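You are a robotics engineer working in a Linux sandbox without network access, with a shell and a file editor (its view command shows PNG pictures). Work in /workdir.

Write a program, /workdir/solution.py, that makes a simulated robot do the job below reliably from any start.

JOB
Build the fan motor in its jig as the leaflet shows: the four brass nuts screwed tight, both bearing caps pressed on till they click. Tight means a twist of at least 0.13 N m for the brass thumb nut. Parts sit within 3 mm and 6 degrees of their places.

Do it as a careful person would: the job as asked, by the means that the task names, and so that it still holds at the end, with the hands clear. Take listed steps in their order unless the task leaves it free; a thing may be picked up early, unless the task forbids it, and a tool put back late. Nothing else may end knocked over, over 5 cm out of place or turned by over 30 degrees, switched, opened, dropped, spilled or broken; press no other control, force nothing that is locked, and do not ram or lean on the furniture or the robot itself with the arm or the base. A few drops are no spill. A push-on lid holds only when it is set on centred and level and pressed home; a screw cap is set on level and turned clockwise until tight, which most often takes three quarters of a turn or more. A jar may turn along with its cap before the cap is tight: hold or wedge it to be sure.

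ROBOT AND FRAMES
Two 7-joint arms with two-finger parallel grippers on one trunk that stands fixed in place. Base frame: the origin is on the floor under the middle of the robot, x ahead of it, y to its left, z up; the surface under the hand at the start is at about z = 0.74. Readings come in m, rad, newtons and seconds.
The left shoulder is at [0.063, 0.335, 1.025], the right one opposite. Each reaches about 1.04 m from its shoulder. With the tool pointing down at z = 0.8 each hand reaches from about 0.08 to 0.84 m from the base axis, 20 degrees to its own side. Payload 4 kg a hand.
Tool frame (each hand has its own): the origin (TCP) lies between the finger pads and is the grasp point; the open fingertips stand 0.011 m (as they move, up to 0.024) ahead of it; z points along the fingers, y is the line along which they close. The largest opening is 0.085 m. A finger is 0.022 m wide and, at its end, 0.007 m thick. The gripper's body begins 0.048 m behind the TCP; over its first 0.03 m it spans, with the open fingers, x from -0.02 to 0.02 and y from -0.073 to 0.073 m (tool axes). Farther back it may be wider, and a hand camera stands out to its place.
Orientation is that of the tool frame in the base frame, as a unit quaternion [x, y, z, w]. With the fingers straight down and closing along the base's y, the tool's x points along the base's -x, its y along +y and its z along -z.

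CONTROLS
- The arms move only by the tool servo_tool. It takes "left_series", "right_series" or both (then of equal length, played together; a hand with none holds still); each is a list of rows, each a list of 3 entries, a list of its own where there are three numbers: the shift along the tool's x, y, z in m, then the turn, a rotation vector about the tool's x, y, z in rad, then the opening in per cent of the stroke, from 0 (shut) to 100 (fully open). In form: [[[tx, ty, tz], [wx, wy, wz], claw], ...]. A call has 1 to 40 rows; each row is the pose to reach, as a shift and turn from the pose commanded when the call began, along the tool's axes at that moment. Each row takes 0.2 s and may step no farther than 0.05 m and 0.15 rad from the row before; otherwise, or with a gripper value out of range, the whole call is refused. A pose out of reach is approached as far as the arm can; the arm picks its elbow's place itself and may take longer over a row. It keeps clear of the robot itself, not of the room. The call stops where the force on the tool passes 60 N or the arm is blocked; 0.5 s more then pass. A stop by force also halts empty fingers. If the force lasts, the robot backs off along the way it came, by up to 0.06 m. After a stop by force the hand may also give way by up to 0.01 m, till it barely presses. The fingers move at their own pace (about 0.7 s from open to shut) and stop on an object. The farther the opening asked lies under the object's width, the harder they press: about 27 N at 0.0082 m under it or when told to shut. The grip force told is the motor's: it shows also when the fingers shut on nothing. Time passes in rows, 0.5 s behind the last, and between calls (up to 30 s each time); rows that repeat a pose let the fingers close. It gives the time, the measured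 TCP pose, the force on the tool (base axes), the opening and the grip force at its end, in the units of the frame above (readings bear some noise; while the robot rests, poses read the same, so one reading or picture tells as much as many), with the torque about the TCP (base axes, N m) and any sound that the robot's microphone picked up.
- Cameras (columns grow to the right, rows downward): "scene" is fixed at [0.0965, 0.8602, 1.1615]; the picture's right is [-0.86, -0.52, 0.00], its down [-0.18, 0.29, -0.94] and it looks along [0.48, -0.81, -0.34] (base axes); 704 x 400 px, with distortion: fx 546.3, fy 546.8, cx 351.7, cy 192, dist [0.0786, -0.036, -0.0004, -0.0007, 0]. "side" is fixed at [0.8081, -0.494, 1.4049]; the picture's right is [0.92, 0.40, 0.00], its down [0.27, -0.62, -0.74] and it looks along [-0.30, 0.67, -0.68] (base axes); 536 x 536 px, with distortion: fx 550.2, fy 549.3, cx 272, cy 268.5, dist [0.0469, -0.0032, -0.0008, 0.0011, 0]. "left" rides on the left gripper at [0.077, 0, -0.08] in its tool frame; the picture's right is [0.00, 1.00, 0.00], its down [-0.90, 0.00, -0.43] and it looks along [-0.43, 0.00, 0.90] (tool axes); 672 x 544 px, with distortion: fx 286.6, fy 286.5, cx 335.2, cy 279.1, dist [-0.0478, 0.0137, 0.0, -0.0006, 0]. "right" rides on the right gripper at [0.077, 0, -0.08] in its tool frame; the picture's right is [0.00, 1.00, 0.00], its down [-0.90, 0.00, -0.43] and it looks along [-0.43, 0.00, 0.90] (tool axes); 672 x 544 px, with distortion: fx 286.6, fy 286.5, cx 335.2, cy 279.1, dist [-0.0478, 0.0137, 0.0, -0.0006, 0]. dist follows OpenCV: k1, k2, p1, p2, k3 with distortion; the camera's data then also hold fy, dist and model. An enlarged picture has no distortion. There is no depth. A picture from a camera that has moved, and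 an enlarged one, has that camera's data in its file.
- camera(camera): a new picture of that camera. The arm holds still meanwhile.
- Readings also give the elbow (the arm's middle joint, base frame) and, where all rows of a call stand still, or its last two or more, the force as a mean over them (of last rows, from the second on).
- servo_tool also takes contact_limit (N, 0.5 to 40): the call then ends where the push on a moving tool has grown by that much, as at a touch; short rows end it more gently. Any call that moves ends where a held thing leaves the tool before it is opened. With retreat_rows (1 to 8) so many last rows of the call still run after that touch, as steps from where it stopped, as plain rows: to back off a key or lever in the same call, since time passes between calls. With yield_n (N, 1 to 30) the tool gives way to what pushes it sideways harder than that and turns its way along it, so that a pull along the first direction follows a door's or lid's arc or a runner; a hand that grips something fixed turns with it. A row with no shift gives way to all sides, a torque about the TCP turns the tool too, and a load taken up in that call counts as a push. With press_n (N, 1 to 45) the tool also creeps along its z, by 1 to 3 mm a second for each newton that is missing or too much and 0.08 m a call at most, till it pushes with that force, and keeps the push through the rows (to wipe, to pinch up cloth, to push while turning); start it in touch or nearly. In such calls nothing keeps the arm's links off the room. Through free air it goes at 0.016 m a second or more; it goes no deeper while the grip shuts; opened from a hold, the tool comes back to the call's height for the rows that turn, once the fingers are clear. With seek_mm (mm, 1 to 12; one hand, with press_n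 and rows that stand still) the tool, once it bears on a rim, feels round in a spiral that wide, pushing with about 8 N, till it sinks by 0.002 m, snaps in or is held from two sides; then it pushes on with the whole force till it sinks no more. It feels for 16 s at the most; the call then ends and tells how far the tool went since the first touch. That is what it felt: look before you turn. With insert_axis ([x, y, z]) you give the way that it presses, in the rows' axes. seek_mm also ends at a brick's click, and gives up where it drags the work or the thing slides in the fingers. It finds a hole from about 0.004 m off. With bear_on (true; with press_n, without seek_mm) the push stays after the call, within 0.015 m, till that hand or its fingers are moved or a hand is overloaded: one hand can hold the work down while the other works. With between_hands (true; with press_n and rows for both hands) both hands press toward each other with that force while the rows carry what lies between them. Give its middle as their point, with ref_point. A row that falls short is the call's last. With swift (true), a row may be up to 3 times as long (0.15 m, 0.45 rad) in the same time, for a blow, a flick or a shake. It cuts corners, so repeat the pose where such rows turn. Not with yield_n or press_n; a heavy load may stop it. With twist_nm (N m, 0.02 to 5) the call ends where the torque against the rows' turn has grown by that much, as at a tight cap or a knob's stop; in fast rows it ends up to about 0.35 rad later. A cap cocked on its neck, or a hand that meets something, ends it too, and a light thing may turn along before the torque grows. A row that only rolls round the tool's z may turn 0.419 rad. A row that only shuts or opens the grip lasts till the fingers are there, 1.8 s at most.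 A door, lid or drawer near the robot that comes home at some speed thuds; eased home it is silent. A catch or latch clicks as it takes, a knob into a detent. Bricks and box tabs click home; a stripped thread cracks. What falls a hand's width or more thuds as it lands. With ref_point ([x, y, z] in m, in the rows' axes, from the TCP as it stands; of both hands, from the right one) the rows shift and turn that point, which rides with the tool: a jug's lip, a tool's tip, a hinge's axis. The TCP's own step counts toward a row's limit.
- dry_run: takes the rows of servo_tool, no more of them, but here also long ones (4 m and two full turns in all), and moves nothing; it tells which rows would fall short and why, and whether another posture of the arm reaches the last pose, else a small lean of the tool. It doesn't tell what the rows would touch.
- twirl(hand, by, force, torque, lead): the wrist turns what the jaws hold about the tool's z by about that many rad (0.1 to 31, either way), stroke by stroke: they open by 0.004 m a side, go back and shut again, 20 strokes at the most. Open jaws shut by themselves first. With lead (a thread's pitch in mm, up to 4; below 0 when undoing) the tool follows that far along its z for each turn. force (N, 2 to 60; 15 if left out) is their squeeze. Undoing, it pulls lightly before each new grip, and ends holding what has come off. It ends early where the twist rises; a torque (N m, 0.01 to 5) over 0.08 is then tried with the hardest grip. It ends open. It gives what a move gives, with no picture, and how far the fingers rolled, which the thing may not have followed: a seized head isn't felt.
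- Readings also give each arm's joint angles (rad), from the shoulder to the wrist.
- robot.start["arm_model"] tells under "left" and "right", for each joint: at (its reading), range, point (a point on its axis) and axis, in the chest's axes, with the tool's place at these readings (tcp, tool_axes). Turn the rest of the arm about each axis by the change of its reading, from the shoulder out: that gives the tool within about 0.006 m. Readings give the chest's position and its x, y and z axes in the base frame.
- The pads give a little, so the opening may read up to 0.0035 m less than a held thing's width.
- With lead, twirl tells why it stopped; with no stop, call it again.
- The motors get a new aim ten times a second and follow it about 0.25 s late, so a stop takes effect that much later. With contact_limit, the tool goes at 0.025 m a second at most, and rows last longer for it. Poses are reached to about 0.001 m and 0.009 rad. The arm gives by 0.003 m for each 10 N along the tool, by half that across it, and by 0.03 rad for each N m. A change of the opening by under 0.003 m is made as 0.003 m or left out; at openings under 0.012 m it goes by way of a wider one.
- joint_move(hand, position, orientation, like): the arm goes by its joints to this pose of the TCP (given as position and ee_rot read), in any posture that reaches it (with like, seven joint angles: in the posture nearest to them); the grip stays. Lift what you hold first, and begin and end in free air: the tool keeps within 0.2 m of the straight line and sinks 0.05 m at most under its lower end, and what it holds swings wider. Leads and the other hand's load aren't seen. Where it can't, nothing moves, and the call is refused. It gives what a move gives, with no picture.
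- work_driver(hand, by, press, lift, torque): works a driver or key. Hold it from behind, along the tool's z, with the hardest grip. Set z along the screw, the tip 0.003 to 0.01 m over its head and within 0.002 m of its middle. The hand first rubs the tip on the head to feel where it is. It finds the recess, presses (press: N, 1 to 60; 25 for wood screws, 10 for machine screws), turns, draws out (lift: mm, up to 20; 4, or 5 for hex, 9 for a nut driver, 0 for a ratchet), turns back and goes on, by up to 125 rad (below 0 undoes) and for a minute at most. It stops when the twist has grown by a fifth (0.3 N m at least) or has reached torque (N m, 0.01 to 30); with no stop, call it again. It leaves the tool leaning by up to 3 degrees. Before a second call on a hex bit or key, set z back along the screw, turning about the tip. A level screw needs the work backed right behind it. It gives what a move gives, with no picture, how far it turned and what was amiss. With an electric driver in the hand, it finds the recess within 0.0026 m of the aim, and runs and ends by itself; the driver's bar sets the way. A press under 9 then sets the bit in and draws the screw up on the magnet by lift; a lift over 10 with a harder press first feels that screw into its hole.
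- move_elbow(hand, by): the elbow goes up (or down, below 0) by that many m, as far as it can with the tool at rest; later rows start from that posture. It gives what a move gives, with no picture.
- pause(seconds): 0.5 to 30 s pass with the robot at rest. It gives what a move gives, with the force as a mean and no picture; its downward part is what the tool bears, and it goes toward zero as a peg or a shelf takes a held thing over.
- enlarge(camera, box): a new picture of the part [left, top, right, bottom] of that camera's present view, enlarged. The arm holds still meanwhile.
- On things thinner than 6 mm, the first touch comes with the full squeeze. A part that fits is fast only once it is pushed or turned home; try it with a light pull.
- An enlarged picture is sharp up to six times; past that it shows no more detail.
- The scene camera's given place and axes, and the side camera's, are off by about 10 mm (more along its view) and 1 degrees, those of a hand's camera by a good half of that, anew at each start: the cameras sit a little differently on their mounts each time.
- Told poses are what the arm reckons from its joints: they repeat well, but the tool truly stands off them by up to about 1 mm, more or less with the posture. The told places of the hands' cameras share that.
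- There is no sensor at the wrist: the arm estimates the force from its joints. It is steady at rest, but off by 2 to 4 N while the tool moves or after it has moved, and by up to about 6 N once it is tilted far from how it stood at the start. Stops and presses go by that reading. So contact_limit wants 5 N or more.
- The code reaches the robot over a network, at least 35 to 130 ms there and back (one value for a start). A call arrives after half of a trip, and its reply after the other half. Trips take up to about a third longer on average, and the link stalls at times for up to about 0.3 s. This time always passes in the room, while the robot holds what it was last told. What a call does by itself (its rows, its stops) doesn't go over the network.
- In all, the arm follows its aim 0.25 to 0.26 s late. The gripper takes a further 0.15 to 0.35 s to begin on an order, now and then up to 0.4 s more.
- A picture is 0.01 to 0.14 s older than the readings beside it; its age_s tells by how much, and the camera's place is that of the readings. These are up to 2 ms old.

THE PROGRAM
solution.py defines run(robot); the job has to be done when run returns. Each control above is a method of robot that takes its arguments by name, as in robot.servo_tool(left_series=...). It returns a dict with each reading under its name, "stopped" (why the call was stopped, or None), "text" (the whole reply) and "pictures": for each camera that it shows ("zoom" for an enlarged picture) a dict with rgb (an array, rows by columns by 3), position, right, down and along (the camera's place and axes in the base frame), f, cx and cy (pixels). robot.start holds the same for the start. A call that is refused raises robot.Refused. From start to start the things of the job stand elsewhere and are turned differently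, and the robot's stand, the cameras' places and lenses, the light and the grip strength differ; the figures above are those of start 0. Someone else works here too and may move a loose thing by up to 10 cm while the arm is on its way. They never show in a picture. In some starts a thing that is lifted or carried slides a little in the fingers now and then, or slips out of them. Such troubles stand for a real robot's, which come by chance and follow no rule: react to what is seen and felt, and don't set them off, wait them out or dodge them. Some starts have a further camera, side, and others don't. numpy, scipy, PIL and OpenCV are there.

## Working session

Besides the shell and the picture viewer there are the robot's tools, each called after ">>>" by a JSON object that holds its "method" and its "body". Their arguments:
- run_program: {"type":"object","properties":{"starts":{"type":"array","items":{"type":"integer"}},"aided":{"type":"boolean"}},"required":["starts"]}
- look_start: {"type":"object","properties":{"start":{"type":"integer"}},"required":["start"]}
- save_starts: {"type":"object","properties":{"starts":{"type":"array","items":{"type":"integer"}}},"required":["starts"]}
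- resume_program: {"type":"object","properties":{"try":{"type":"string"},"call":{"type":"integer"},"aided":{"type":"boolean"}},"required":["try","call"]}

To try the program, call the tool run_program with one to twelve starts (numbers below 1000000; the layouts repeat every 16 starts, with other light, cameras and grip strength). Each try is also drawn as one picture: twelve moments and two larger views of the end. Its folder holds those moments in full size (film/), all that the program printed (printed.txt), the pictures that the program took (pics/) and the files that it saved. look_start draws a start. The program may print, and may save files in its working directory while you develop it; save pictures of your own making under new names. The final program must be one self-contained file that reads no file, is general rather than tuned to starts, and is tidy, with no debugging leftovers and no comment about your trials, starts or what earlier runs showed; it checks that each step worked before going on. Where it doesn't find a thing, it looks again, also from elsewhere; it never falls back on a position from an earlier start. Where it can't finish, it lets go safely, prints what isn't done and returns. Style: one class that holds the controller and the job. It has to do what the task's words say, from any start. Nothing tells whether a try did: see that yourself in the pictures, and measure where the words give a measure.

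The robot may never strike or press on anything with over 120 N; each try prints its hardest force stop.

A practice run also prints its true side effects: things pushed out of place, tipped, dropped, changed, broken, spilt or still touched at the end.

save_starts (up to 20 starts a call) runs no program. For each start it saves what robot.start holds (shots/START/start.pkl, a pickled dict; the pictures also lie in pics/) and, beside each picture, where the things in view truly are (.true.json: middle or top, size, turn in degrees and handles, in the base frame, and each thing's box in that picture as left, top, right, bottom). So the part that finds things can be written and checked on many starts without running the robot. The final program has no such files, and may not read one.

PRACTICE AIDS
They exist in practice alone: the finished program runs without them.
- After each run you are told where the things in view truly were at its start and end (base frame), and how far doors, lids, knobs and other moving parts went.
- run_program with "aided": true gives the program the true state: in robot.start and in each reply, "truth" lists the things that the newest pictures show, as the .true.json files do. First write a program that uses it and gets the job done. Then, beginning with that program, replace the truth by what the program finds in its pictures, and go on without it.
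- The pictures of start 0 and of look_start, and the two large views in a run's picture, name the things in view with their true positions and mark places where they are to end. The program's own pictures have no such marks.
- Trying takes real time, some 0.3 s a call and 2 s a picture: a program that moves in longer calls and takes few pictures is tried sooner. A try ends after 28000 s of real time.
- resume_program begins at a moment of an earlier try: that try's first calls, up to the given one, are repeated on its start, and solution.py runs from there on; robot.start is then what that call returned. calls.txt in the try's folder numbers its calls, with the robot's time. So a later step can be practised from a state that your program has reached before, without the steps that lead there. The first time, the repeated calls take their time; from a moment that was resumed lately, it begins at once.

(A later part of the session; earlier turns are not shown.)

```bash
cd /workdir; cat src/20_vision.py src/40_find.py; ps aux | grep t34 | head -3
```

```text
    # ------------------------------------------------------------------ pictures

    @staticmethod
    def camera_pose(picture):
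        axes = np.array([picture["right"], picture["down"], picture["along"]]).T
        return frame(1e3 * np.array(picture["position"]), Rotation.from_matrix(axes).as_rotvec())

    def enlarge(self, hand, box):
        reply = self.robot.enlarge(camera=hand, box=[int(round(edge)) for edge in box])
        return self.make_view(hand, reply["pictures"]["zoom"])

    def make_view(self, hand, picture):
        arm = self.arms[hand]
        told = shifted(self.camera_pose(picture), -arm.bias)
        rgb = np.asarray(picture["rgb"], np.float32)
        return Record(hand=hand, rgb=rgb, told=told, pose=told @ arm.correction,
                      tool=told @ inv(arm.mount), read=self.tool(hand), width=self.width(hand),
                      f=picture["f"], centre=np.array([picture["cx"], picture["cy"]]),
                      slopes=self.slopes(rgb), copies={})

    def shoot(self, hand, points, margin):
        """An enlarged picture that just holds the points, with a margin round them."""
        arm = self.arms[hand]
        size = np.array(arm.lens["rgb"].shape[1::-1], float)
        local = apply(inv(self.tool(hand) @ arm.mount @ arm.correction), np.atleast_2d(points))
        depth = np.maximum(local[:, 2:], 20)
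        rays = np.vstack([local[:, :2] - margin, local[:, :2] + margin]) / np.vstack([depth] * 2)
        bend = 1 + arm.lens["dist"][0] * np.minimum((rays ** 2).sum(1, keepdims=True), 1)
        pixels = np.clip(arm.lens["f"] * rays * bend + [arm.lens["cx"], arm.lens["cy"]], 0, size)
        half = size / 2 * np.clip((np.ptp(pixels, axis=0) / size).max(), 1 / 6, 1)
        middle = np.clip((pixels.min(0) + pixels.max(0)) / 2, half, size - half)
        return self.enlarge(hand, np.r_[middle - half, middle + half])

    @staticmethod
    def project(view, points):
        axes, eye = view.pose[:3, :3].T, view.pose[:3, 3:]
        local = axes @ points.reshape(-1, 3).T - axes @ eye
        pixels = local[:2] * (view.f / np.maximum(local[2], 1)) + view.centre[:, None]
        return pixels.T.reshape(points.shape[:-1] + (2,))

    @staticmethod
    def on_plane(view, pixels, z):
        rays = (np.asarray(pixels, float) - view.centre) / view.f
        rays = np.concatenate([rays, np.ones_like(rays[..., :1])], -1) @ view.pose[:3, :3].T
        return view.pose[:3, 3] + rays * (z - view.pose[2, 3]) / np.minimum(rays[..., 2:], -0.2)

    @staticmethod
    def slopes(rgb):
        smooth = cv2.GaussianBlur(rgb, (0, 0), 0.7)
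        return cv2.Scharr(smooth, -1, 1, 0) / 32, cv2.Scharr(smooth, -1, 0, 1) / 32

    def slopes_for(self, view, kind, pose):
        """A lying rotor is sought by its colour alone, free of shadows and highlights."""
        if kind != "rotor" or tilt_of(pose) < LYING:
            return view.slopes
        rgb = cv2.GaussianBlur(view.rgb, (0, 0), 0.7) + 5
        return self.slopes(600 * rgb / rgb.mean(2, keepdims=True))

    @staticmethod
    def edge_field(slopes):
        """Each pixel's edge direction as a doubled angle, weighted by a saturating contrast."""
        gx, gy = slopes
        xx, yy, xy = (np.einsum("ijk,ijk->ij", *pair) for pair in ((gx, gx), (gy, gy), (gx, gy)))
        contrast = np.sqrt(xx + yy) + 1e-3
        return np.dstack([xx - yy, 2 * xy]) / (contrast * (contrast + 8))[..., None]

    # ------------------------------------------------------------------ edge models

    @staticmethod
    def surface(kind, points):
        """The height of a shape's upper surface over points of its own frame."""
        radii, heights = np.array(PROFILES[kind], float).T
        x, y = abs(points[..., 0]), abs(points[..., 1])
        radius = np.sqrt(x * x + y * y)
        z = np.interp(radius, radii + 1e-6 * np.arange(len(radii)), heights, left=-np.inf,
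                      right=heights[-1] if kind in ANGULAR else -np.inf)
        if kind == "stator":
            z = z + 2 * np.sqrt(np.maximum(25 - (radius - 27.5) ** 2, 0))
        if kind == "jig":
            z = z + 11 * (np.minimum(x, y) < 18) * (abs(np.maximum(x, y) - 45.5) < 5)
        length, width = JIG_HALF if kind == "jig" else (HALF_SIDE, HALF_SIDE)
        return np.where((x <= length) & (y <= width), z, -np.inf)

    @staticmethod
    def outline(kind, eye):
        """All edges of a shape, with the flanks of its cylinders as seen from `eye`."""
        def turned(profile, centre=(0, 0)):
            found = [arc(radius, z, centre) for radius, z in profile if radius > 0]
            offset = eye[:2] - centre
            for (radius, top), (below, foot) in zip(profile, profile[1:]):
                if radius == below and top > foot and norm(offset) > 1.5 * radius:
                    for side in (-1, 1):
                        a = np.arctan2(*offset[::-1]) + side * np.arccos(radius / norm(offset))
                        xy = centre + radius * np.array([np.cos(a), np.sin(a)])
                        found.append(line([*xy, foot], [*xy, top], max(1.5, (top - foot) / 25)))
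            return found

        profile = PROFILES[kind]
        edges, top = turned(profile), profile[-1][1]
        if kind == "shaft":
            del edges[2]
        elif kind == "jig":
            x, y = JIG_HALF
            edges += [arc(3.85, screw[2], screw[:2]) for screw in JIG_SCREWS] * 2
            edges += repeated([line((x, 8 - y, top), (x, y - 8, top), 4),
                               line((8 - x, y, top), (x - 8, y, top), 4)], 2)
            edges += repeated([line((d, -16, 27), (d, 16, 27)) for d in (40.5, 50.5)], 4)
        elif kind in SQUARE:
            edges += repeated([line((HALF_SIDE, -32, top), (HALF_SIDE, 32, top), 2),
                               line((HALF_SIDE, 32, top), (32, HALF_SIDE, top), 2)], 4)
            if kind == "studded bell":
                for stud in STUDS:
                    edges += [arc(1.6, 80, stud)] + turned([(2.4, 70), (2.4, 33)], stud)[2:]
            else:
                edges += [arc(3, top, stud) for stud in STUDS] * 2
            if kind != "stator":
                floor = np.interp(25, *np.transpose(profile))
                edges += repeated([arc(r, floor, start=-0.17, span=0.34) for r in (22.5, 27.5)], 8)
        return np.vstack(edges)

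    def drums(self, kind):
        return DRUMS.get(kind, [(self.radius(kind), 0, self.height(kind))])

    def upturned(self, kind):
        """The move that turns a part end over end where it is."""
        return frame(self.height(kind) * UP, (np.pi, 0, 0))

    def silhouette(self, kind, eye):
        """The edges that set a lying part off against its background."""
        if kind in SQUARE:
            half, foot, top = DRUMS[kind][0]
            side = [(half, -32, foot), (half, 32, foot), (half, 32, top), (half, -32, top)]
            return np.vstack(repeated([line(a, b) for a, b in zip(side, side[1:] + side)], 4))
        facing, edges = np.arctan2(eye[1], eye[0]), []
        for radius, foot, top in self.drums(kind):
            for z, shown in ((foot, eye[2] < foot), (top, eye[2] > top)):
                edges.append(arc(radius, z, start=facing + np.pi * shown - 1.1, span=2.2))
            for a in (facing - QUARTER, facing + QUARTER):
                xy = radius * np.cos(a), radius * np.sin(a)
                edges.append(line((*xy, foot + 1), (*xy, top - 1), (top - foot) / 16))
        return np.vstack(edges)

    def visible_edges(self, view, kind, pose, screens=()):
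        """The shape's edges that neither itself, the fingers nor the `screens` hide."""
        if kind == "fingers":
            edges = np.vstack([line(*ends, 1.5) for ends in FINGER_EDGES])
            return np.vstack([edges, edges * [1, -1, 1, 1, -1, 1]])
        eye = view.pose[:3, 3]
        if on_side(pose) and kind not in SQUARE:
            edges = self.silhouette(kind, apply(inv(pose), eye))
        else:
            face, turn = kind, np.eye(4)
            if apply(inv(pose), eye)[2] < 0:
                face, turn = UNDERSIDES.get(kind, kind), self.upturned(kind)
            edges = moved(turn, self.outline(face, apply(inv(pose @ turn), eye)))
            screens = [(face, pose @ turn), *screens]
            if kind in SQUARE and abs(pose[2, 2]) < 0.95:
                edges = np.vstack([edges, self.silhouette(kind, eye)])
        points = apply(pose, edges[:, :3])
        pixels = self.project(view, points)
        seen = ((pixels > 3) & (pixels < np.array(view.rgb.shape[1::-1]) - 4)).all(1)
        rays = points[:, None] + unit(eye - points)[:, None] * np.geomspace(0.3, 110, 30)[:, None]
        for other, place in screens:
            if (kind, other) == ("shaft", "rotor"):
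                continue
            local = apply(inv(place), rays)
            seen &= ~((local[..., 2] > 0)
                      & (local[..., 2] < self.surface(other, local) - 0.02)).any(1)
        local, eye = apply(inv(view.tool), points), apply(inv(view.tool), eye)
        for x in (11.5, 0, -11.5):
            share = (eye[0] - x) / np.maximum(eye[0] - local[:, :1], 1e-3)
            _, y, z = (eye + share * (local - eye)).T
            seen &= ~((share[:, 0] < 1) & (z < self.fingertip(view.width) + 0.5)
                      & (abs(abs(y) - view.width / 2 - 8) < 8))
        return edges[seen]

    @staticmethod
    def fingertip(opening):
        """How far the fingertips stand ahead of the TCP; they swing on links."""
        return np.sqrt(57.0 ** 2 - (opening / 2 - 5) ** 2) - 32.6

    def edge_pixels(self, view, pose, edges):
        pixels = self.project(view, apply(pose, edges[:, :3]))
        along = unit(self.project(view, apply(pose, edges[:, :3] + 0.1 * edges[:, 3:])) - pixels)
        return pixels, np.c_[-along[:, 1], along[:, 0]]

    @staticmethod
    def scale(view, point):
        """Pixels per millimetre at a point."""
        return view.f / max((point - view.pose[:3, 3]) @ view.pose[:3, 2], 20)

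    def search(self, view, kind, guesses, span, screens=()):
        """The best match among the guessed poses, each shifted level by up to `span`."""
        scale = self.scale(view, guesses[0][:3, 3])
        step = max(span / 20, 1.2 / scale)
        field = self.edge_field(self.slopes_for(view, kind, guesses[0]))
        field = cv2.GaussianBlur(field, (0, 0), 0.5 * step * scale)
        ticks = step * np.arange(-int(span / step), int(span / step) + 1)
        shifts = np.stack(np.meshgrid(ticks, ticks, [0.0]), -1).reshape(-1, 1, 3)
        best, found = -np.inf, guesses[0]
        for guess in guesses:
            edges = self.visible_edges(view, kind, guess, screens)
            edges = edges[::len(edges) // 300 + 1]
            if len(edges) < 12:
                continue
            nx, ny = self.edge_pixels(view, guess, edges)[1].T
            met = sample(field, self.project(view, apply(guess, edges[:, :3]) + shifts))
            scores = (met[..., 0] * (nx * nx - ny * ny) + met[..., 1] * 2 * nx * ny).mean(1)
            if scores.max() > best:
                best, found = scores.max(), shifted(guess, shifts[scores.argmax(), 0])
        return found

    @staticmethod
    def match(slopes, pixels, normals, reach):
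        """For each model edge: the offset to the picture's edge beside it, and a weight."""
        ticks = np.arange(-2 * np.ceil(reach) - 1, 2 * np.ceil(reach) + 2) / 2
        places = pixels[:, None] + ticks[:, None] * normals[:, None]
        gx, gy = (sample(slope, places) for slope in slopes)
        nx, ny = normals[:, None, :1], normals[:, None, 1:]
        across, along = norm(gx * nx + gy * ny, axis=2), norm(gx * ny - gy * nx, axis=2)
        across = ndimage.gaussian_filter1d(across, 0.8, axis=1, mode="nearest")
        before, here, after = across[:, :-2], across[:, 1:-1], across[:, 2:]
        peak = (here >= before) & (here > after) & (here > 1.5) & (here > 1.5 * along[:, 1:-1])
        merit = peak * here / (here + 8)
        pick = np.arange(len(pixels)), (merit / (1 + (1.5 * ticks[1:-1] / reach) ** 2)).argmax(1)
        nudge = 0.25 * (after - before)[pick] / np.maximum((2 * here - before - after)[pick], 1e-6)
        return ticks[1:-1][pick[1]] + np.clip(nudge, -0.5, 0.5), merit[pick]

    def refine(self, view, kind, pose, slack, screens=()):
        """Fits the pose to the edges in the view; gives it with the share of edges found.

        `slack` says how far the pose may be off: in level place, height, tilt and yaw.
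        """
        level, height, tilt, yaw = slack
        firmness = (np.array([level, level, height, tilt, tilt, yaw]) + 1e-7) ** -2
        pivot = apply(pose, (0, 0, max(z for _, z in PROFILES[kind]) / 2))
        start, change, slopes = pose, np.zeros(6), self.slopes_for(view, kind, pose)
        for reach in (5, 3.5, 2.5, 2, 1.5, 1.5):
            edges = self.visible_edges(view, kind, pose, screens)
            if len(edges) < 12:
                return pose, 0.0
            pixels, normals = self.edge_pixels(view, pose, edges)
            offset, weight = self.match(slopes, pixels, normals, reach)
            support = np.mean((weight > 0) & (abs(offset) < 1.2))
            points = apply(pose, edges[:, :3])
            motions = [*np.eye(3), *(np.cross(axis, points - pivot) for axis in np.eye(3))]
            slope = np.array([((self.project(view, points + 1e-3 * motion) - pixels)
                               * normals).sum(1) * 1e3 for motion in motions])
            weighted = slope * 0.3 * weight / (1 + (2.5 * offset / reach) ** 2)
            change = change + np.linalg.solve(weighted @ slope.T + np.diag(firmness),
                                              weighted @ offset - firmness * change)
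            pose = frame(pivot + change[:3], change[3:]) @ frame(-pivot) @ start
        return pose, support

    # ------------------------------------------------------------------ finding the parts

    @staticmethod
    def is_mat(rgb):
        red, green, blue = np.moveaxis(rgb, -1, 0)
        return (green > 1.04 * red + 1) & (green > 0.98 * blue) & (blue > 0.7 * red)

    def colour(self, view, kind, pose):
        """Hue, saturation and brightness of a part's top, with the light's cast taken out."""
        z, radii = LOOKS[kind][:2]
        radius = {"studded bell": 35, "front bell": 33, "rotor": 13}.get(kind, np.mean(radii))
        if on_side(pose) and kind != "stator":
            radius, z = 0.55 * self.radius(kind), np.mean(self.drums(kind)[0][1:])
        pixels = self.project(view, apply(pose, arc(radius, z)[:, :3]))
        rgb = np.median(sample(view.rgb, pixels), axis=0) / self.arms[view.hand].mat * MAT_TINT
        hue, saturation, value = cv2.cvtColor(np.float32([[rgb]]), cv2.COLOR_RGB2HSV)[0, 0]
        return wrap(hue, 360), saturation, value

    def colour_fits(self, view, kind, pose, shaded=False):
        ranges = LOOKS[kind][2:4] if shaded else LOOKS[kind][2:]
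        return all(low <= value <= high
                   for value, (low, high) in zip(self.colour(view, kind, pose), ranges))

    def detect(self, view, kinds):
        """Every place in the view where a part of these kinds seems to stand on the bench."""
        cell, level = 0.6, self.bench + 10
        rgb, places = self.plan_view(view, level, cell)
        field, sightings = self.edge_field(self.slopes(rgb)), []
        screens = [(thing.kind, thing.pose) for thing in self.motor()
                   if thing.kind in ANGULAR]
        for kind in kinds:
            z, radii = LOOKS[kind][:2]
            growth = (view.pose[2, 3] - level) / (view.pose[2, 3] - self.bench - z)
            score = self.correlate(field, np.vstack([arc(growth * r, 0) for r in radii]), cell)
            for peak in self.peaks(score, 21, 4 if kind in LARGE else 10):
                top = self.on_plane(view, self.project(view, places[peak]), self.bench + z)
                pose = upright(top - z * UP)
                if score[peak] < 0.2 or not self.colour_fits(view, kind, pose):
                    continue
                if kind in SQUARE:
                    turns = [pose @ frame(turn=a * UP) for a in np.arange(0, QUARTER, 0.06)]
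                    pose = self.search(view, kind, turns, 3)
                pose, support = self.refine(view, kind, pose, (2, 0.5, 0, 0.05), screens)
                rim = self.project(view, apply(pose, arc(radii[-1], z)[:, :3]))
                shown = (sample(np.ones(view.rgb.shape[:2], np.float32), rim) == 1).mean()
                merit = support * score[peak]
                if support > 0.6 and shown > 0.7 and merit > (0.2 if kind in LARGE else 0.31):
                    sightings.append(Record(kind=kind, pose=pose, merit=merit))
        return sightings

    def register(self, views):
        """Brings the list of loose parts up to date with what the views show."""
        kinds = sorted({step.kind for step in STEPS[self.done:]})
        parts = [part for view in views for part in self.detect(view, kinds)]
        parts.sort(key=lambda part: (part.kind not in LARGE, -part.merit))
        for seen in parts: self.note("  seen", seen.kind, seen.pose[:2, 3], seen.merit)  # DEV
        parts, self.loose = parts + self.loose, []
        for part in parts:
            if all(norm(part.pose[:2, 3] - other.pose[:2, 3]) > self.radius(other.kind) + 5
                   for other in self.loose + self.motor()):
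                self.loose.append(part)

    @staticmethod
    def radius(kind):
        if kind == "jig":
            return JIG_HALF[0]
        return HALF_SIDE if kind in SQUARE else PROFILES[kind][-1][0]

    @staticmethod
    def height(kind):
        return {"studded bell": 80, "stator": 36}.get(kind, max(z for _, z in PROFILES[kind]))

    def map_scenery(self, views):
        """Takes whatever is neither mat nor part for an obstacle; the leaflet leans away."""
        cell = 4.0
        x, y = np.meshgrid(np.arange(-340, 400, cell), np.arange(-560, 560, cell))
        places = np.dstack([x, y, 0 * x]) + (*self.jig[:2, 3], self.bench)
        free, taken = np.zeros((2,) + x.shape, bool)
        for view in views:
            mat = self.is_mat(cv2.GaussianBlur(view.rgb, (0, 0), 1.5)).astype(np.float32)
            other = 1 - mat
            for thing in self.motor() + self.loose:
                points = self.hull(thing.kind)
                pixels = self.project(view, apply(thing.pose, np.r_[points, points * [1, 1, 0]]))
                shape = cv2.convexHull(pixels.clip(-5e3, 5e3).astype(np.int32))
                cv2.fillConvexPoly(other, shape, 0)
            free |= sample(mat, self.project(view, places)) > 0.5
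            taken |= sample(other, self.project(view, places)) > 0.5
        taken = ndimage.binary_opening(taken & ~free, np.ones((3, 3)))
        slope = 1.75 * cell * ndimage.distance_transform_edt(~free)
        self.mat = places[free][::3]
        places[..., 2] += np.where(x > 100, slope.clip(0, 260), np.minimum(4 * slope, 48))
        self.scenery = places[taken]

    def survey(self, shift=(0, 0)):
        views = self.scan(shift)
        for hand, arm in self.arms.items():
            pixels = np.vstack([view.rgb[::4, ::4] for view in views if view.hand == hand])
            arm.mat = np.median(pixels[self.is_mat(pixels)], axis=0)
        self.register(views)
        self.map_scenery(views)
```

```bash
cd /workdir; cat src/50_plan.py src/60_handle.py
```

```text
    # ------------------------------------------------------------------ room to move

    def seat(self, step, turn=0.0):
        """The pose of a step's part in the motor, which has a little play in the jig."""
        return self.jig @ self.stack @ upright(step.place, turn)

    def motor(self, built=None):
        """The jig and the parts that are fitted so far."""
        return [Record(kind="jig", pose=self.jig)] + [
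            Record(kind=step.kind, pose=self.seat(step)) for step in STEPS[:built or self.done]]

    def hull(self, kind):
        """Points on the top and the edges of a shape."""
        ticks = np.arange(-68, 69, 4.0)
        grid = np.stack(np.meshgrid(ticks, ticks), -1).reshape(-1, 2)
        top = np.c_[grid, self.surface(kind, grid)]
        return np.vstack([top[top[:, 2] > 0], self.outline(kind, np.array([1e3, 0, 0]))[::2, :3]])

    def obstacles(self, but=None, built=None):
        """Points on all that stands about; the loose rotor tips easily and gets a wider berth."""
        clouds = [self.scenery]
        for thing in self.motor(built) + self.loose:
            points = self.hull(thing.kind)
            if thing.kind == "rotor" and any(thing is part for part in self.loose):
                points += 4 * unit(points * [1, 1, 0])
            if thing is not but:
                clouds.append(apply(thing.pose, points))
        return np.vstack(clouds)

    def clearances(self, points, pose, opening, hollow=True):
        """How far the points keep from each section of the hand, from the pads to the camera."""
        pad, tip = opening / 2, self.fingertip(opening)
        back, front, inner, outer, end = np.array([
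            (-11, 11, pad, pad + 7.3, tip), (-8, 8, pad, pad + 13.3, tip - 6),
            (-19.5, 19.5, pad, pad + 13, tip - 36), (-14, 14, pad, pad + 30, tip - 40),
            (-14, 14, 15, min(pad + 43, 74), tip - 55), (-14, 14, 0, min(pad + 56, 74), -48),
            (-38, 38, 0, 38, -85), (-55, 98, 0, 16, -80)]).T[..., None]
        x, y, z = apply(inv(pose), points[norm(points[:, :2] - pose[:2, 3], axis=1) < 125]).T
        gaps = [back - x, x - front, hollow * inner - abs(y), abs(y) - outer, z - end]
        return np.maximum.reduce(gaps).min(axis=1, initial=50)

    def headroom(self, points, kind, pose):
        """How far a carried part keeps from the points and from the bench."""
        size = self.radius(kind) * (1.31 if kind in SQUARE else 1)
        lows = apply(pose, np.outer((0, 0.4, 1), self.height(kind) * UP))[:, None]
        lows[..., 2] -= size * np.sin(tilt_of(pose))
        gaps = np.maximum(norm((points - lows)[..., :2], axis=2) - size, (lows - points)[..., 2])
        return min(gaps.min(), lows[..., 2].min() - self.bench - 5)

    def grip(self, kind, lean, aside=0):
        """The tool's pose in the frame of a part that it takes with this lean."""
        width, height = GRIPS[kind]
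        offset = aside or min(25 * np.tan(lean), 12 if kind in SQUARE else 6)
        crossing = (height + (11 - offset) * np.sin(lean)) * UP
        return tool_frame(crossing, 0, lean) @ frame((offset, 0, -self.fingertip(width)))

    def stance(self, hand, kind, pose, grip, points, gap, rise):
        """The best way round to hold a part at this pose, with a cost for crowding."""
        middle = apply(pose, (0, 0, min(self.height(kind), 50)))
        points = points[(norm(points[:, :2] - middle[:2], axis=1) < 140)
                        & (points[:, 2] > pose[2, 3] + min(GRIPS[kind][1], 14) - 0.5)]
        best = Record(cost=np.inf)
        for turn in np.arange(0, 6.28, QUARTER if kind in SQUARE else QUARTER / 8):
            turned = pose @ frame(turn=turn * UP)
            tool = turned @ grip
            if not (self.reaches(hand, tool) and self.reaches(hand, shifted(tool, rise * UP))):
                continue
            room = self.clearances(points, tool, min(GRIPS[kind][0] + 2 * gap, 85))
            ray = unit((tool @ self.arms[hand].mount)[:3, 3] + 25 * UP - middle)
            along = (points - middle) @ ray
            hidden = ((along > 25) & (norm(np.cross(points - middle, ray), axis=1) < 9)).any()
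            cost = ((np.maximum(7 - room, 0) ** 2).sum() / 16 + 20 * (room.min() < 0) + 2 * hidden
                    + 0.2 * self.twist(hand, tool) ** 2)
            if cost < best.cost:
                best = Record(cost=cost, pose=turned)
                best.room = room.min()  # DEV
        return best

    def plan(self, part, goal, rise, built=None):
        """Chooses the hand and the grip with which to bring a loose part to the goal."""
        points, best = self.obstacles(part, built), Record(cost=np.inf, part=part)
        leans = (0, 0.05, 0.1, 0.15, 0.21, 0.28, 0.36, 0.45, 0.55, 0.65)
        for (lean, aside), hand in product([*product(leans, [0]), *product(leans[:7], (-5, 5))],
                                           HANDS):
            cost = 20 * lean + 1.5 * abs(aside)
            if cost < best.cost:
                grip = self.grip(part.kind, lean, aside)
                pick = self.stance(hand, part.kind, part.pose, grip, points, GAP, 50)
                place = self.stance(hand, part.kind, goal, grip, points, 2, rise)
                cost += pick.cost + place.cost
            if cost < best.cost:
                best = Record(cost=cost, part=part, hand=hand, lean=lean, grip=grip,
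                              width=GRIPS[part.kind][0], pose=pick.pose, goal=place.pose)
                best.room = pick.room  # DEV
        return best

    def travel(self, hand, goal, opening=None):
        """Takes the hand to the goal, or as low over it as is clear, passing over all things.

        A part is carried low, and the fingers go to a new opening only once they are clear.
        """
        arm, points, margin = self.arms[hand], self.obstacles(), 15
        widths = {self.width(hand), opening or self.width(hand)}

        def room(pose):
            gap = min(self.clearances(points, pose, width, hollow=False).min() for width in widths)
            if self.held:
                gap = min(gap, self.headroom(points, self.held.kind, pose @ self.held.pose))
            return gap

        way, floor = self.sweep(hand, goal), []
        for pose in way:
            z = min(arm.aim[2, 3], goal[2, 3])
            while (gap := room(at_height(pose, z))) < margin:
                z += max(margin - gap, 4)
            floor.append(z)
        floor[0], floor[-1] = max(floor[0], arm.aim[2, 3]), max(floor[-1], goal[2, 3])
        along = np.array([norm(pose[:2, 3] - goal[:2, 3]) for pose in way])
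        crest = np.minimum(np.maximum.accumulate(floor), np.maximum.accumulate(floor[::-1])[::-1])
        crest = (crest - 1.5 * abs(along - along[:, None])).max(axis=1)
        if not self.held:
            crest = np.maximum(crest, [pose[2, 3] for pose in way])
        path = [self.within_reach(hand, at_height(pose, z))
                for pose, z in zip(way + [goal], [*crest, floor[-1]])]
        if floor[0] > arm.aim[2, 3] + 1:
            self.move(hand, self.within_reach(hand, at_height(arm.aim, floor[0])), step=30)
        arm.opening = opening or arm.opening
        if self.move(hand, *path, step=30 if self.held else 40, hold=1)["stopped"]:
            raise RuntimeError(f"the {hand} hand was stopped on its way")

    # ------------------------------------------------------------------ close looks

    def span(self, kind, pose):
        """Points that frame a shape in a picture."""
        size, top = self.radius(kind), self.height(kind)
        return apply(pose, [(*size * corner, z) for corner in CORNERS for z in (0, top)])

    def coarser(self, view, factor):
        if factor not in view.copies:
            rgb = cv2.resize(view.rgb, None, fx=factor, fy=factor, interpolation=cv2.INTER_AREA)
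            view.copies[factor] = Record(**dict(
                vars(view), rgb=rgb, slopes=self.slopes(rgb), copies={}, f=view.f * factor,
                centre=(view.centre + 0.5) * factor - 0.5))
        return view.copies[factor]

    def locate(self, view, kind, guesses, span, slack=(2, 0.5, 0, 0.03), screens=None):
        """Finds a shape near the guessed poses, allowing for what hides it."""
        if screens is None:
            screens = [(thing.kind, thing.pose) for thing in self.motor()
                       if norm((thing.pose - guesses[0])[:3, 3]) > 4 or thing.kind != kind]
            if self.held:
                screens.append((self.held.kind, view.tool @ self.held.pose))
        if kind == "nut":   # its knurl has to blur into a plain rim
            view = self.coarser(view, min(1.5 / self.scale(view, guesses[0][:3, 3]), 1))
        pose = self.search(view, kind, guesses, span, screens)
        pose, support = self.refine(view, kind, pose, slack, screens)
        self.note("  locate", kind, pose[:3, 3] - guesses[0][:3, 3], 1e3 * wrap(yaw_of(pose) - yaw_of(guesses[0])), support)  # DEV
        return pose, support

    def housing(self):
        """The uppermost of the square parts in the jig, or the empty jig."""
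        return [thing for thing in self.motor() if thing.kind in ANGULAR][-1]

    def sight_motor(self, view):
        """Brings the motor's place in the jig, and that of its shaft's end, up to date."""
        housing = self.housing()
        turns = [housing.pose @ frame(turn=a * UP) for a in (0, -0.02, 0.02, -0.04, 0.04, -0.06)]
        pose, support = self.locate(view, housing.kind, turns, 4)
        if support < 0.4:
            return False
        self.stack = at_height(inv(self.jig) @ pose, 0)
        if any(thing.kind == "rotor" for thing in self.motor()):
            upright_end = self.jig @ self.stack @ frame(SHAFT_END * UP)
            pose, support = self.locate(view, "shaft", [upright_end], 4, (2, 0.1, 0, 0))
            if support > 0.55:
                self.sway = (pose - upright_end)[:3, 3] * [1, 1, 0]
        return True

    def gauge(self, view, play):
        """Measures how the held part sits in the fingers; gives how far it has slid down.

        For a small part a slide looks much like a level shift, so only shifts up to `play` count
        as such.
        """
        held = self.held
        guess, soft = view.tool @ held.pose, held.kind == "felt ring"
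        squash = np.diag([1, min((view.width + 0.6) / GRIPS[held.kind][0], 1) if soft else 1, 1, 1])
        guesses = [shifted(guess, -slide * UP) @ squash for slide in np.arange(-6, 15, 1.5)]
        tilt = {"rotor": 0.006}.get(held.kind, 0.02 * (held.kind in SQUARE))
        pose, support = self.locate(view, held.kind, guesses, 1.3, (2, 1.5, tilt, 0.05), screens=())
        if support < (0.45 if soft else 0.35):
            raise RuntimeError(f"the {held.kind} does not sit right in the fingers")
        pose = pose @ inv(squash)
        shift = (pose - guess)[:3, 3]
        if held.kind not in LARGE:
            ray = apply(pose, 0.8 * self.height(held.kind) * UP) - view.pose[:3, 3]
            shift, ahead = shift - ray * shift[2] / ray[2], guess[:3, 0]
            if abs(shift @ ahead) > play:
                shift = shift - ray * (shift @ ahead) / (ray @ ahead)
            pose = shifted(guess, shift)
        self.note("  gauge", held.kind, (inv(guess) @ pose)[:3, 3], 1e3 * Rotation.from_matrix((inv(guess) @ pose)[:3, :3]).as_rotvec(), support)  # DEV
        held.pose = inv(view.tool) @ pose
        return -shift[2]

    # ------------------------------------------------------------------ taking and putting down

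    def park(self, hand):
        if norm((self.rest_pose(hand) - self.tool(hand))[:3, 3]) > 5:
            self.travel(hand, self.rest_pose(hand))

    def engage(self, hand):
        """Makes this the working hand, with its elbow up and the other one out of the way."""
        self.park(*set(HANDS) - {hand})
        self.hand, self.jig = hand, self.arms[hand].jig
        if abs(self.joints(hand)[4]) > 0.5:
            self.travel(hand, self.arms[hand].aim)
            self.command("move_elbow", hand=hand, by=0.3)
            self.arms[hand].aim = self.tool(hand)

    def approach(self, plan):
        """Finds the part once more from close by and lowers the open fingers round it."""
        if plan.cost == np.inf:
            raise RuntimeError(f"the {plan.part.kind} is out of reach")
        hand, kind, arm = plan.hand, plan.part.kind, self.arms[plan.hand]
        self.note("PICK", kind, hand, plan.lean, plan.cost, plan.pose[:3, 3], tilt_of(plan.pose), plan.room)  # DEV
        self.engage(hand)
        self.last_kind, self.last_seen = kind, plan.pose[:3, 3]
        guess = shifted(plan.pose, (self.jig[2, 3] - self.bench) * UP)
        way, rise = guess[:3, 2], self.height(kind) - GRIPS[kind][1] + 20
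        if tilt_of(guess) > LYING:
            way, rise = UP, 2 * self.radius(kind) + 12
        hover = shifted(guess @ plan.grip, rise * way)
        above = self.vantage(hand, guess[:3, 3], yaw_of(hover), plan.lean, 130, 0.1)
        try:
            for lookout in (hover, above):
                self.travel(hand, lookout, opening=plan.width + 2 * GAP)
                view = self.shoot(hand, self.span(kind, guess), 20)
                pose, support = self.locate(view, kind, [guess], 8)
                if support > 0.5:
                    break
            else:
                raise RuntimeError(f"the {kind} is no longer where it was seen")
            if lookout is above:
                self.travel(hand, hover)
        finally:
            self.loose = [other for other in self.loose if other is not plan.part]
        tool = pose @ plan.grip
        self.move(hand, self.within_reach(hand, shifted(tool, (arm.aim - tool)[2, 3] * way)))
        self.move(hand, tool, step=5, contact_limit=TOUCH)
        short = (self.tool(hand) - tool)[:3, 3]
        if norm(short) > 3:
            raise RuntimeError(f"the fingers did not get round the {kind}")
        return Record(kind=kind, origin=pose, pose=inv(shifted(tool, short * UP)) @ pose)

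    def take(self, plan):
        part, hand = self.approach(plan), plan.hand
        if part.kind == "felt ring":
            self.pinch(hand, plan.width)
        else:
            self.set_grip(hand, 0)
            if abs(self.width(hand) + 0.4 - plan.width) > 1.5:
                raise RuntimeError(f"the fingers missed the {part.kind}")
        self.note("  gripped", part.kind, self.width(hand), self.squeeze(hand))  # DEV
        self.held, part.width = part, self.width(hand)

    def lift(self):
        """Lifts the held part a little; gives a picture of it in the fingers."""
        hand, held = self.hand, self.held
        self.move(hand, shifted(self.arms[hand].aim, 12 * UP), step=6, hold=1)
        return self.shoot(hand, self.span(held.kind, self.tool(hand) @ held.pose), 20)

    def pick(self, plan):
        self.take(plan)
        if self.gauge(self.lift(), 1.6) > (20 if plan.part.kind == "rotor" else 2.5):
            raise RuntimeError(f"the {plan.part.kind} slid in the fingers as it was lifted")

    def carry(self, *poses, **options):
        """Moves the held part through these poses; gives its height over the last one."""
        self.move(self.hand, *(pose @ inv(self.held.pose) for pose in poses), **options)
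        return (self.tool(self.hand) @ self.held.pose - poses[-1])[2, 3]

    def release(self):
        self.held = None
        self.set_grip(self.hand, self.width(self.hand) + 6)
        self.move(self.hand, shifted(self.arms[self.hand].aim, 16 * UP), step=6, hold=1)

    def free_spot(self, kind):
        """A pose on the bare mat, with room round it, that both hands reach easily."""
        room = cKDTree(self.obstacles()[:, :2]).query(self.mat[:, :2])[0]
        cost = (norm(self.mat[:, :2] - (500, 0), axis=1)
                + 20 * np.maximum(1.3 * self.radius(kind) + 32 - room, 0)
                + 20 * np.maximum(120 - norm(self.mat - self.jig[:3, 3], axis=1), 0))
        return upright(self.mat[cost.argmin()])

    def best_turn(self, goal, rise, grip):
        """The goal of the held part, turned so that the hand has the most room there."""
        stance = self.stance(self.hand, self.held.kind, goal, grip, self.obstacles(), GAP, rise)
        if stance.cost == np.inf:
            raise RuntimeError(f"the hand cannot bring the {self.held.kind} there")
        return stance.pose

    def set_down(self, pose):
        held, self.last_seen = self.held, pose[:3, 3]
        self.note("SET DOWN", held.kind, pose[:3, 3])  # DEV
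        if norm((self.tool(self.hand) @ held.pose - pose)[:2, 3]) > 3:
            self.travel(self.hand, shifted(pose, 15 * UP) @ inv(held.pose))
        self.carry(shifted(pose, -0.7 * UP), step=3, contact_limit=TOUCH)
        self.release()
        self.loose.insert(0, Record(kind=held.kind, pose=pose))
```

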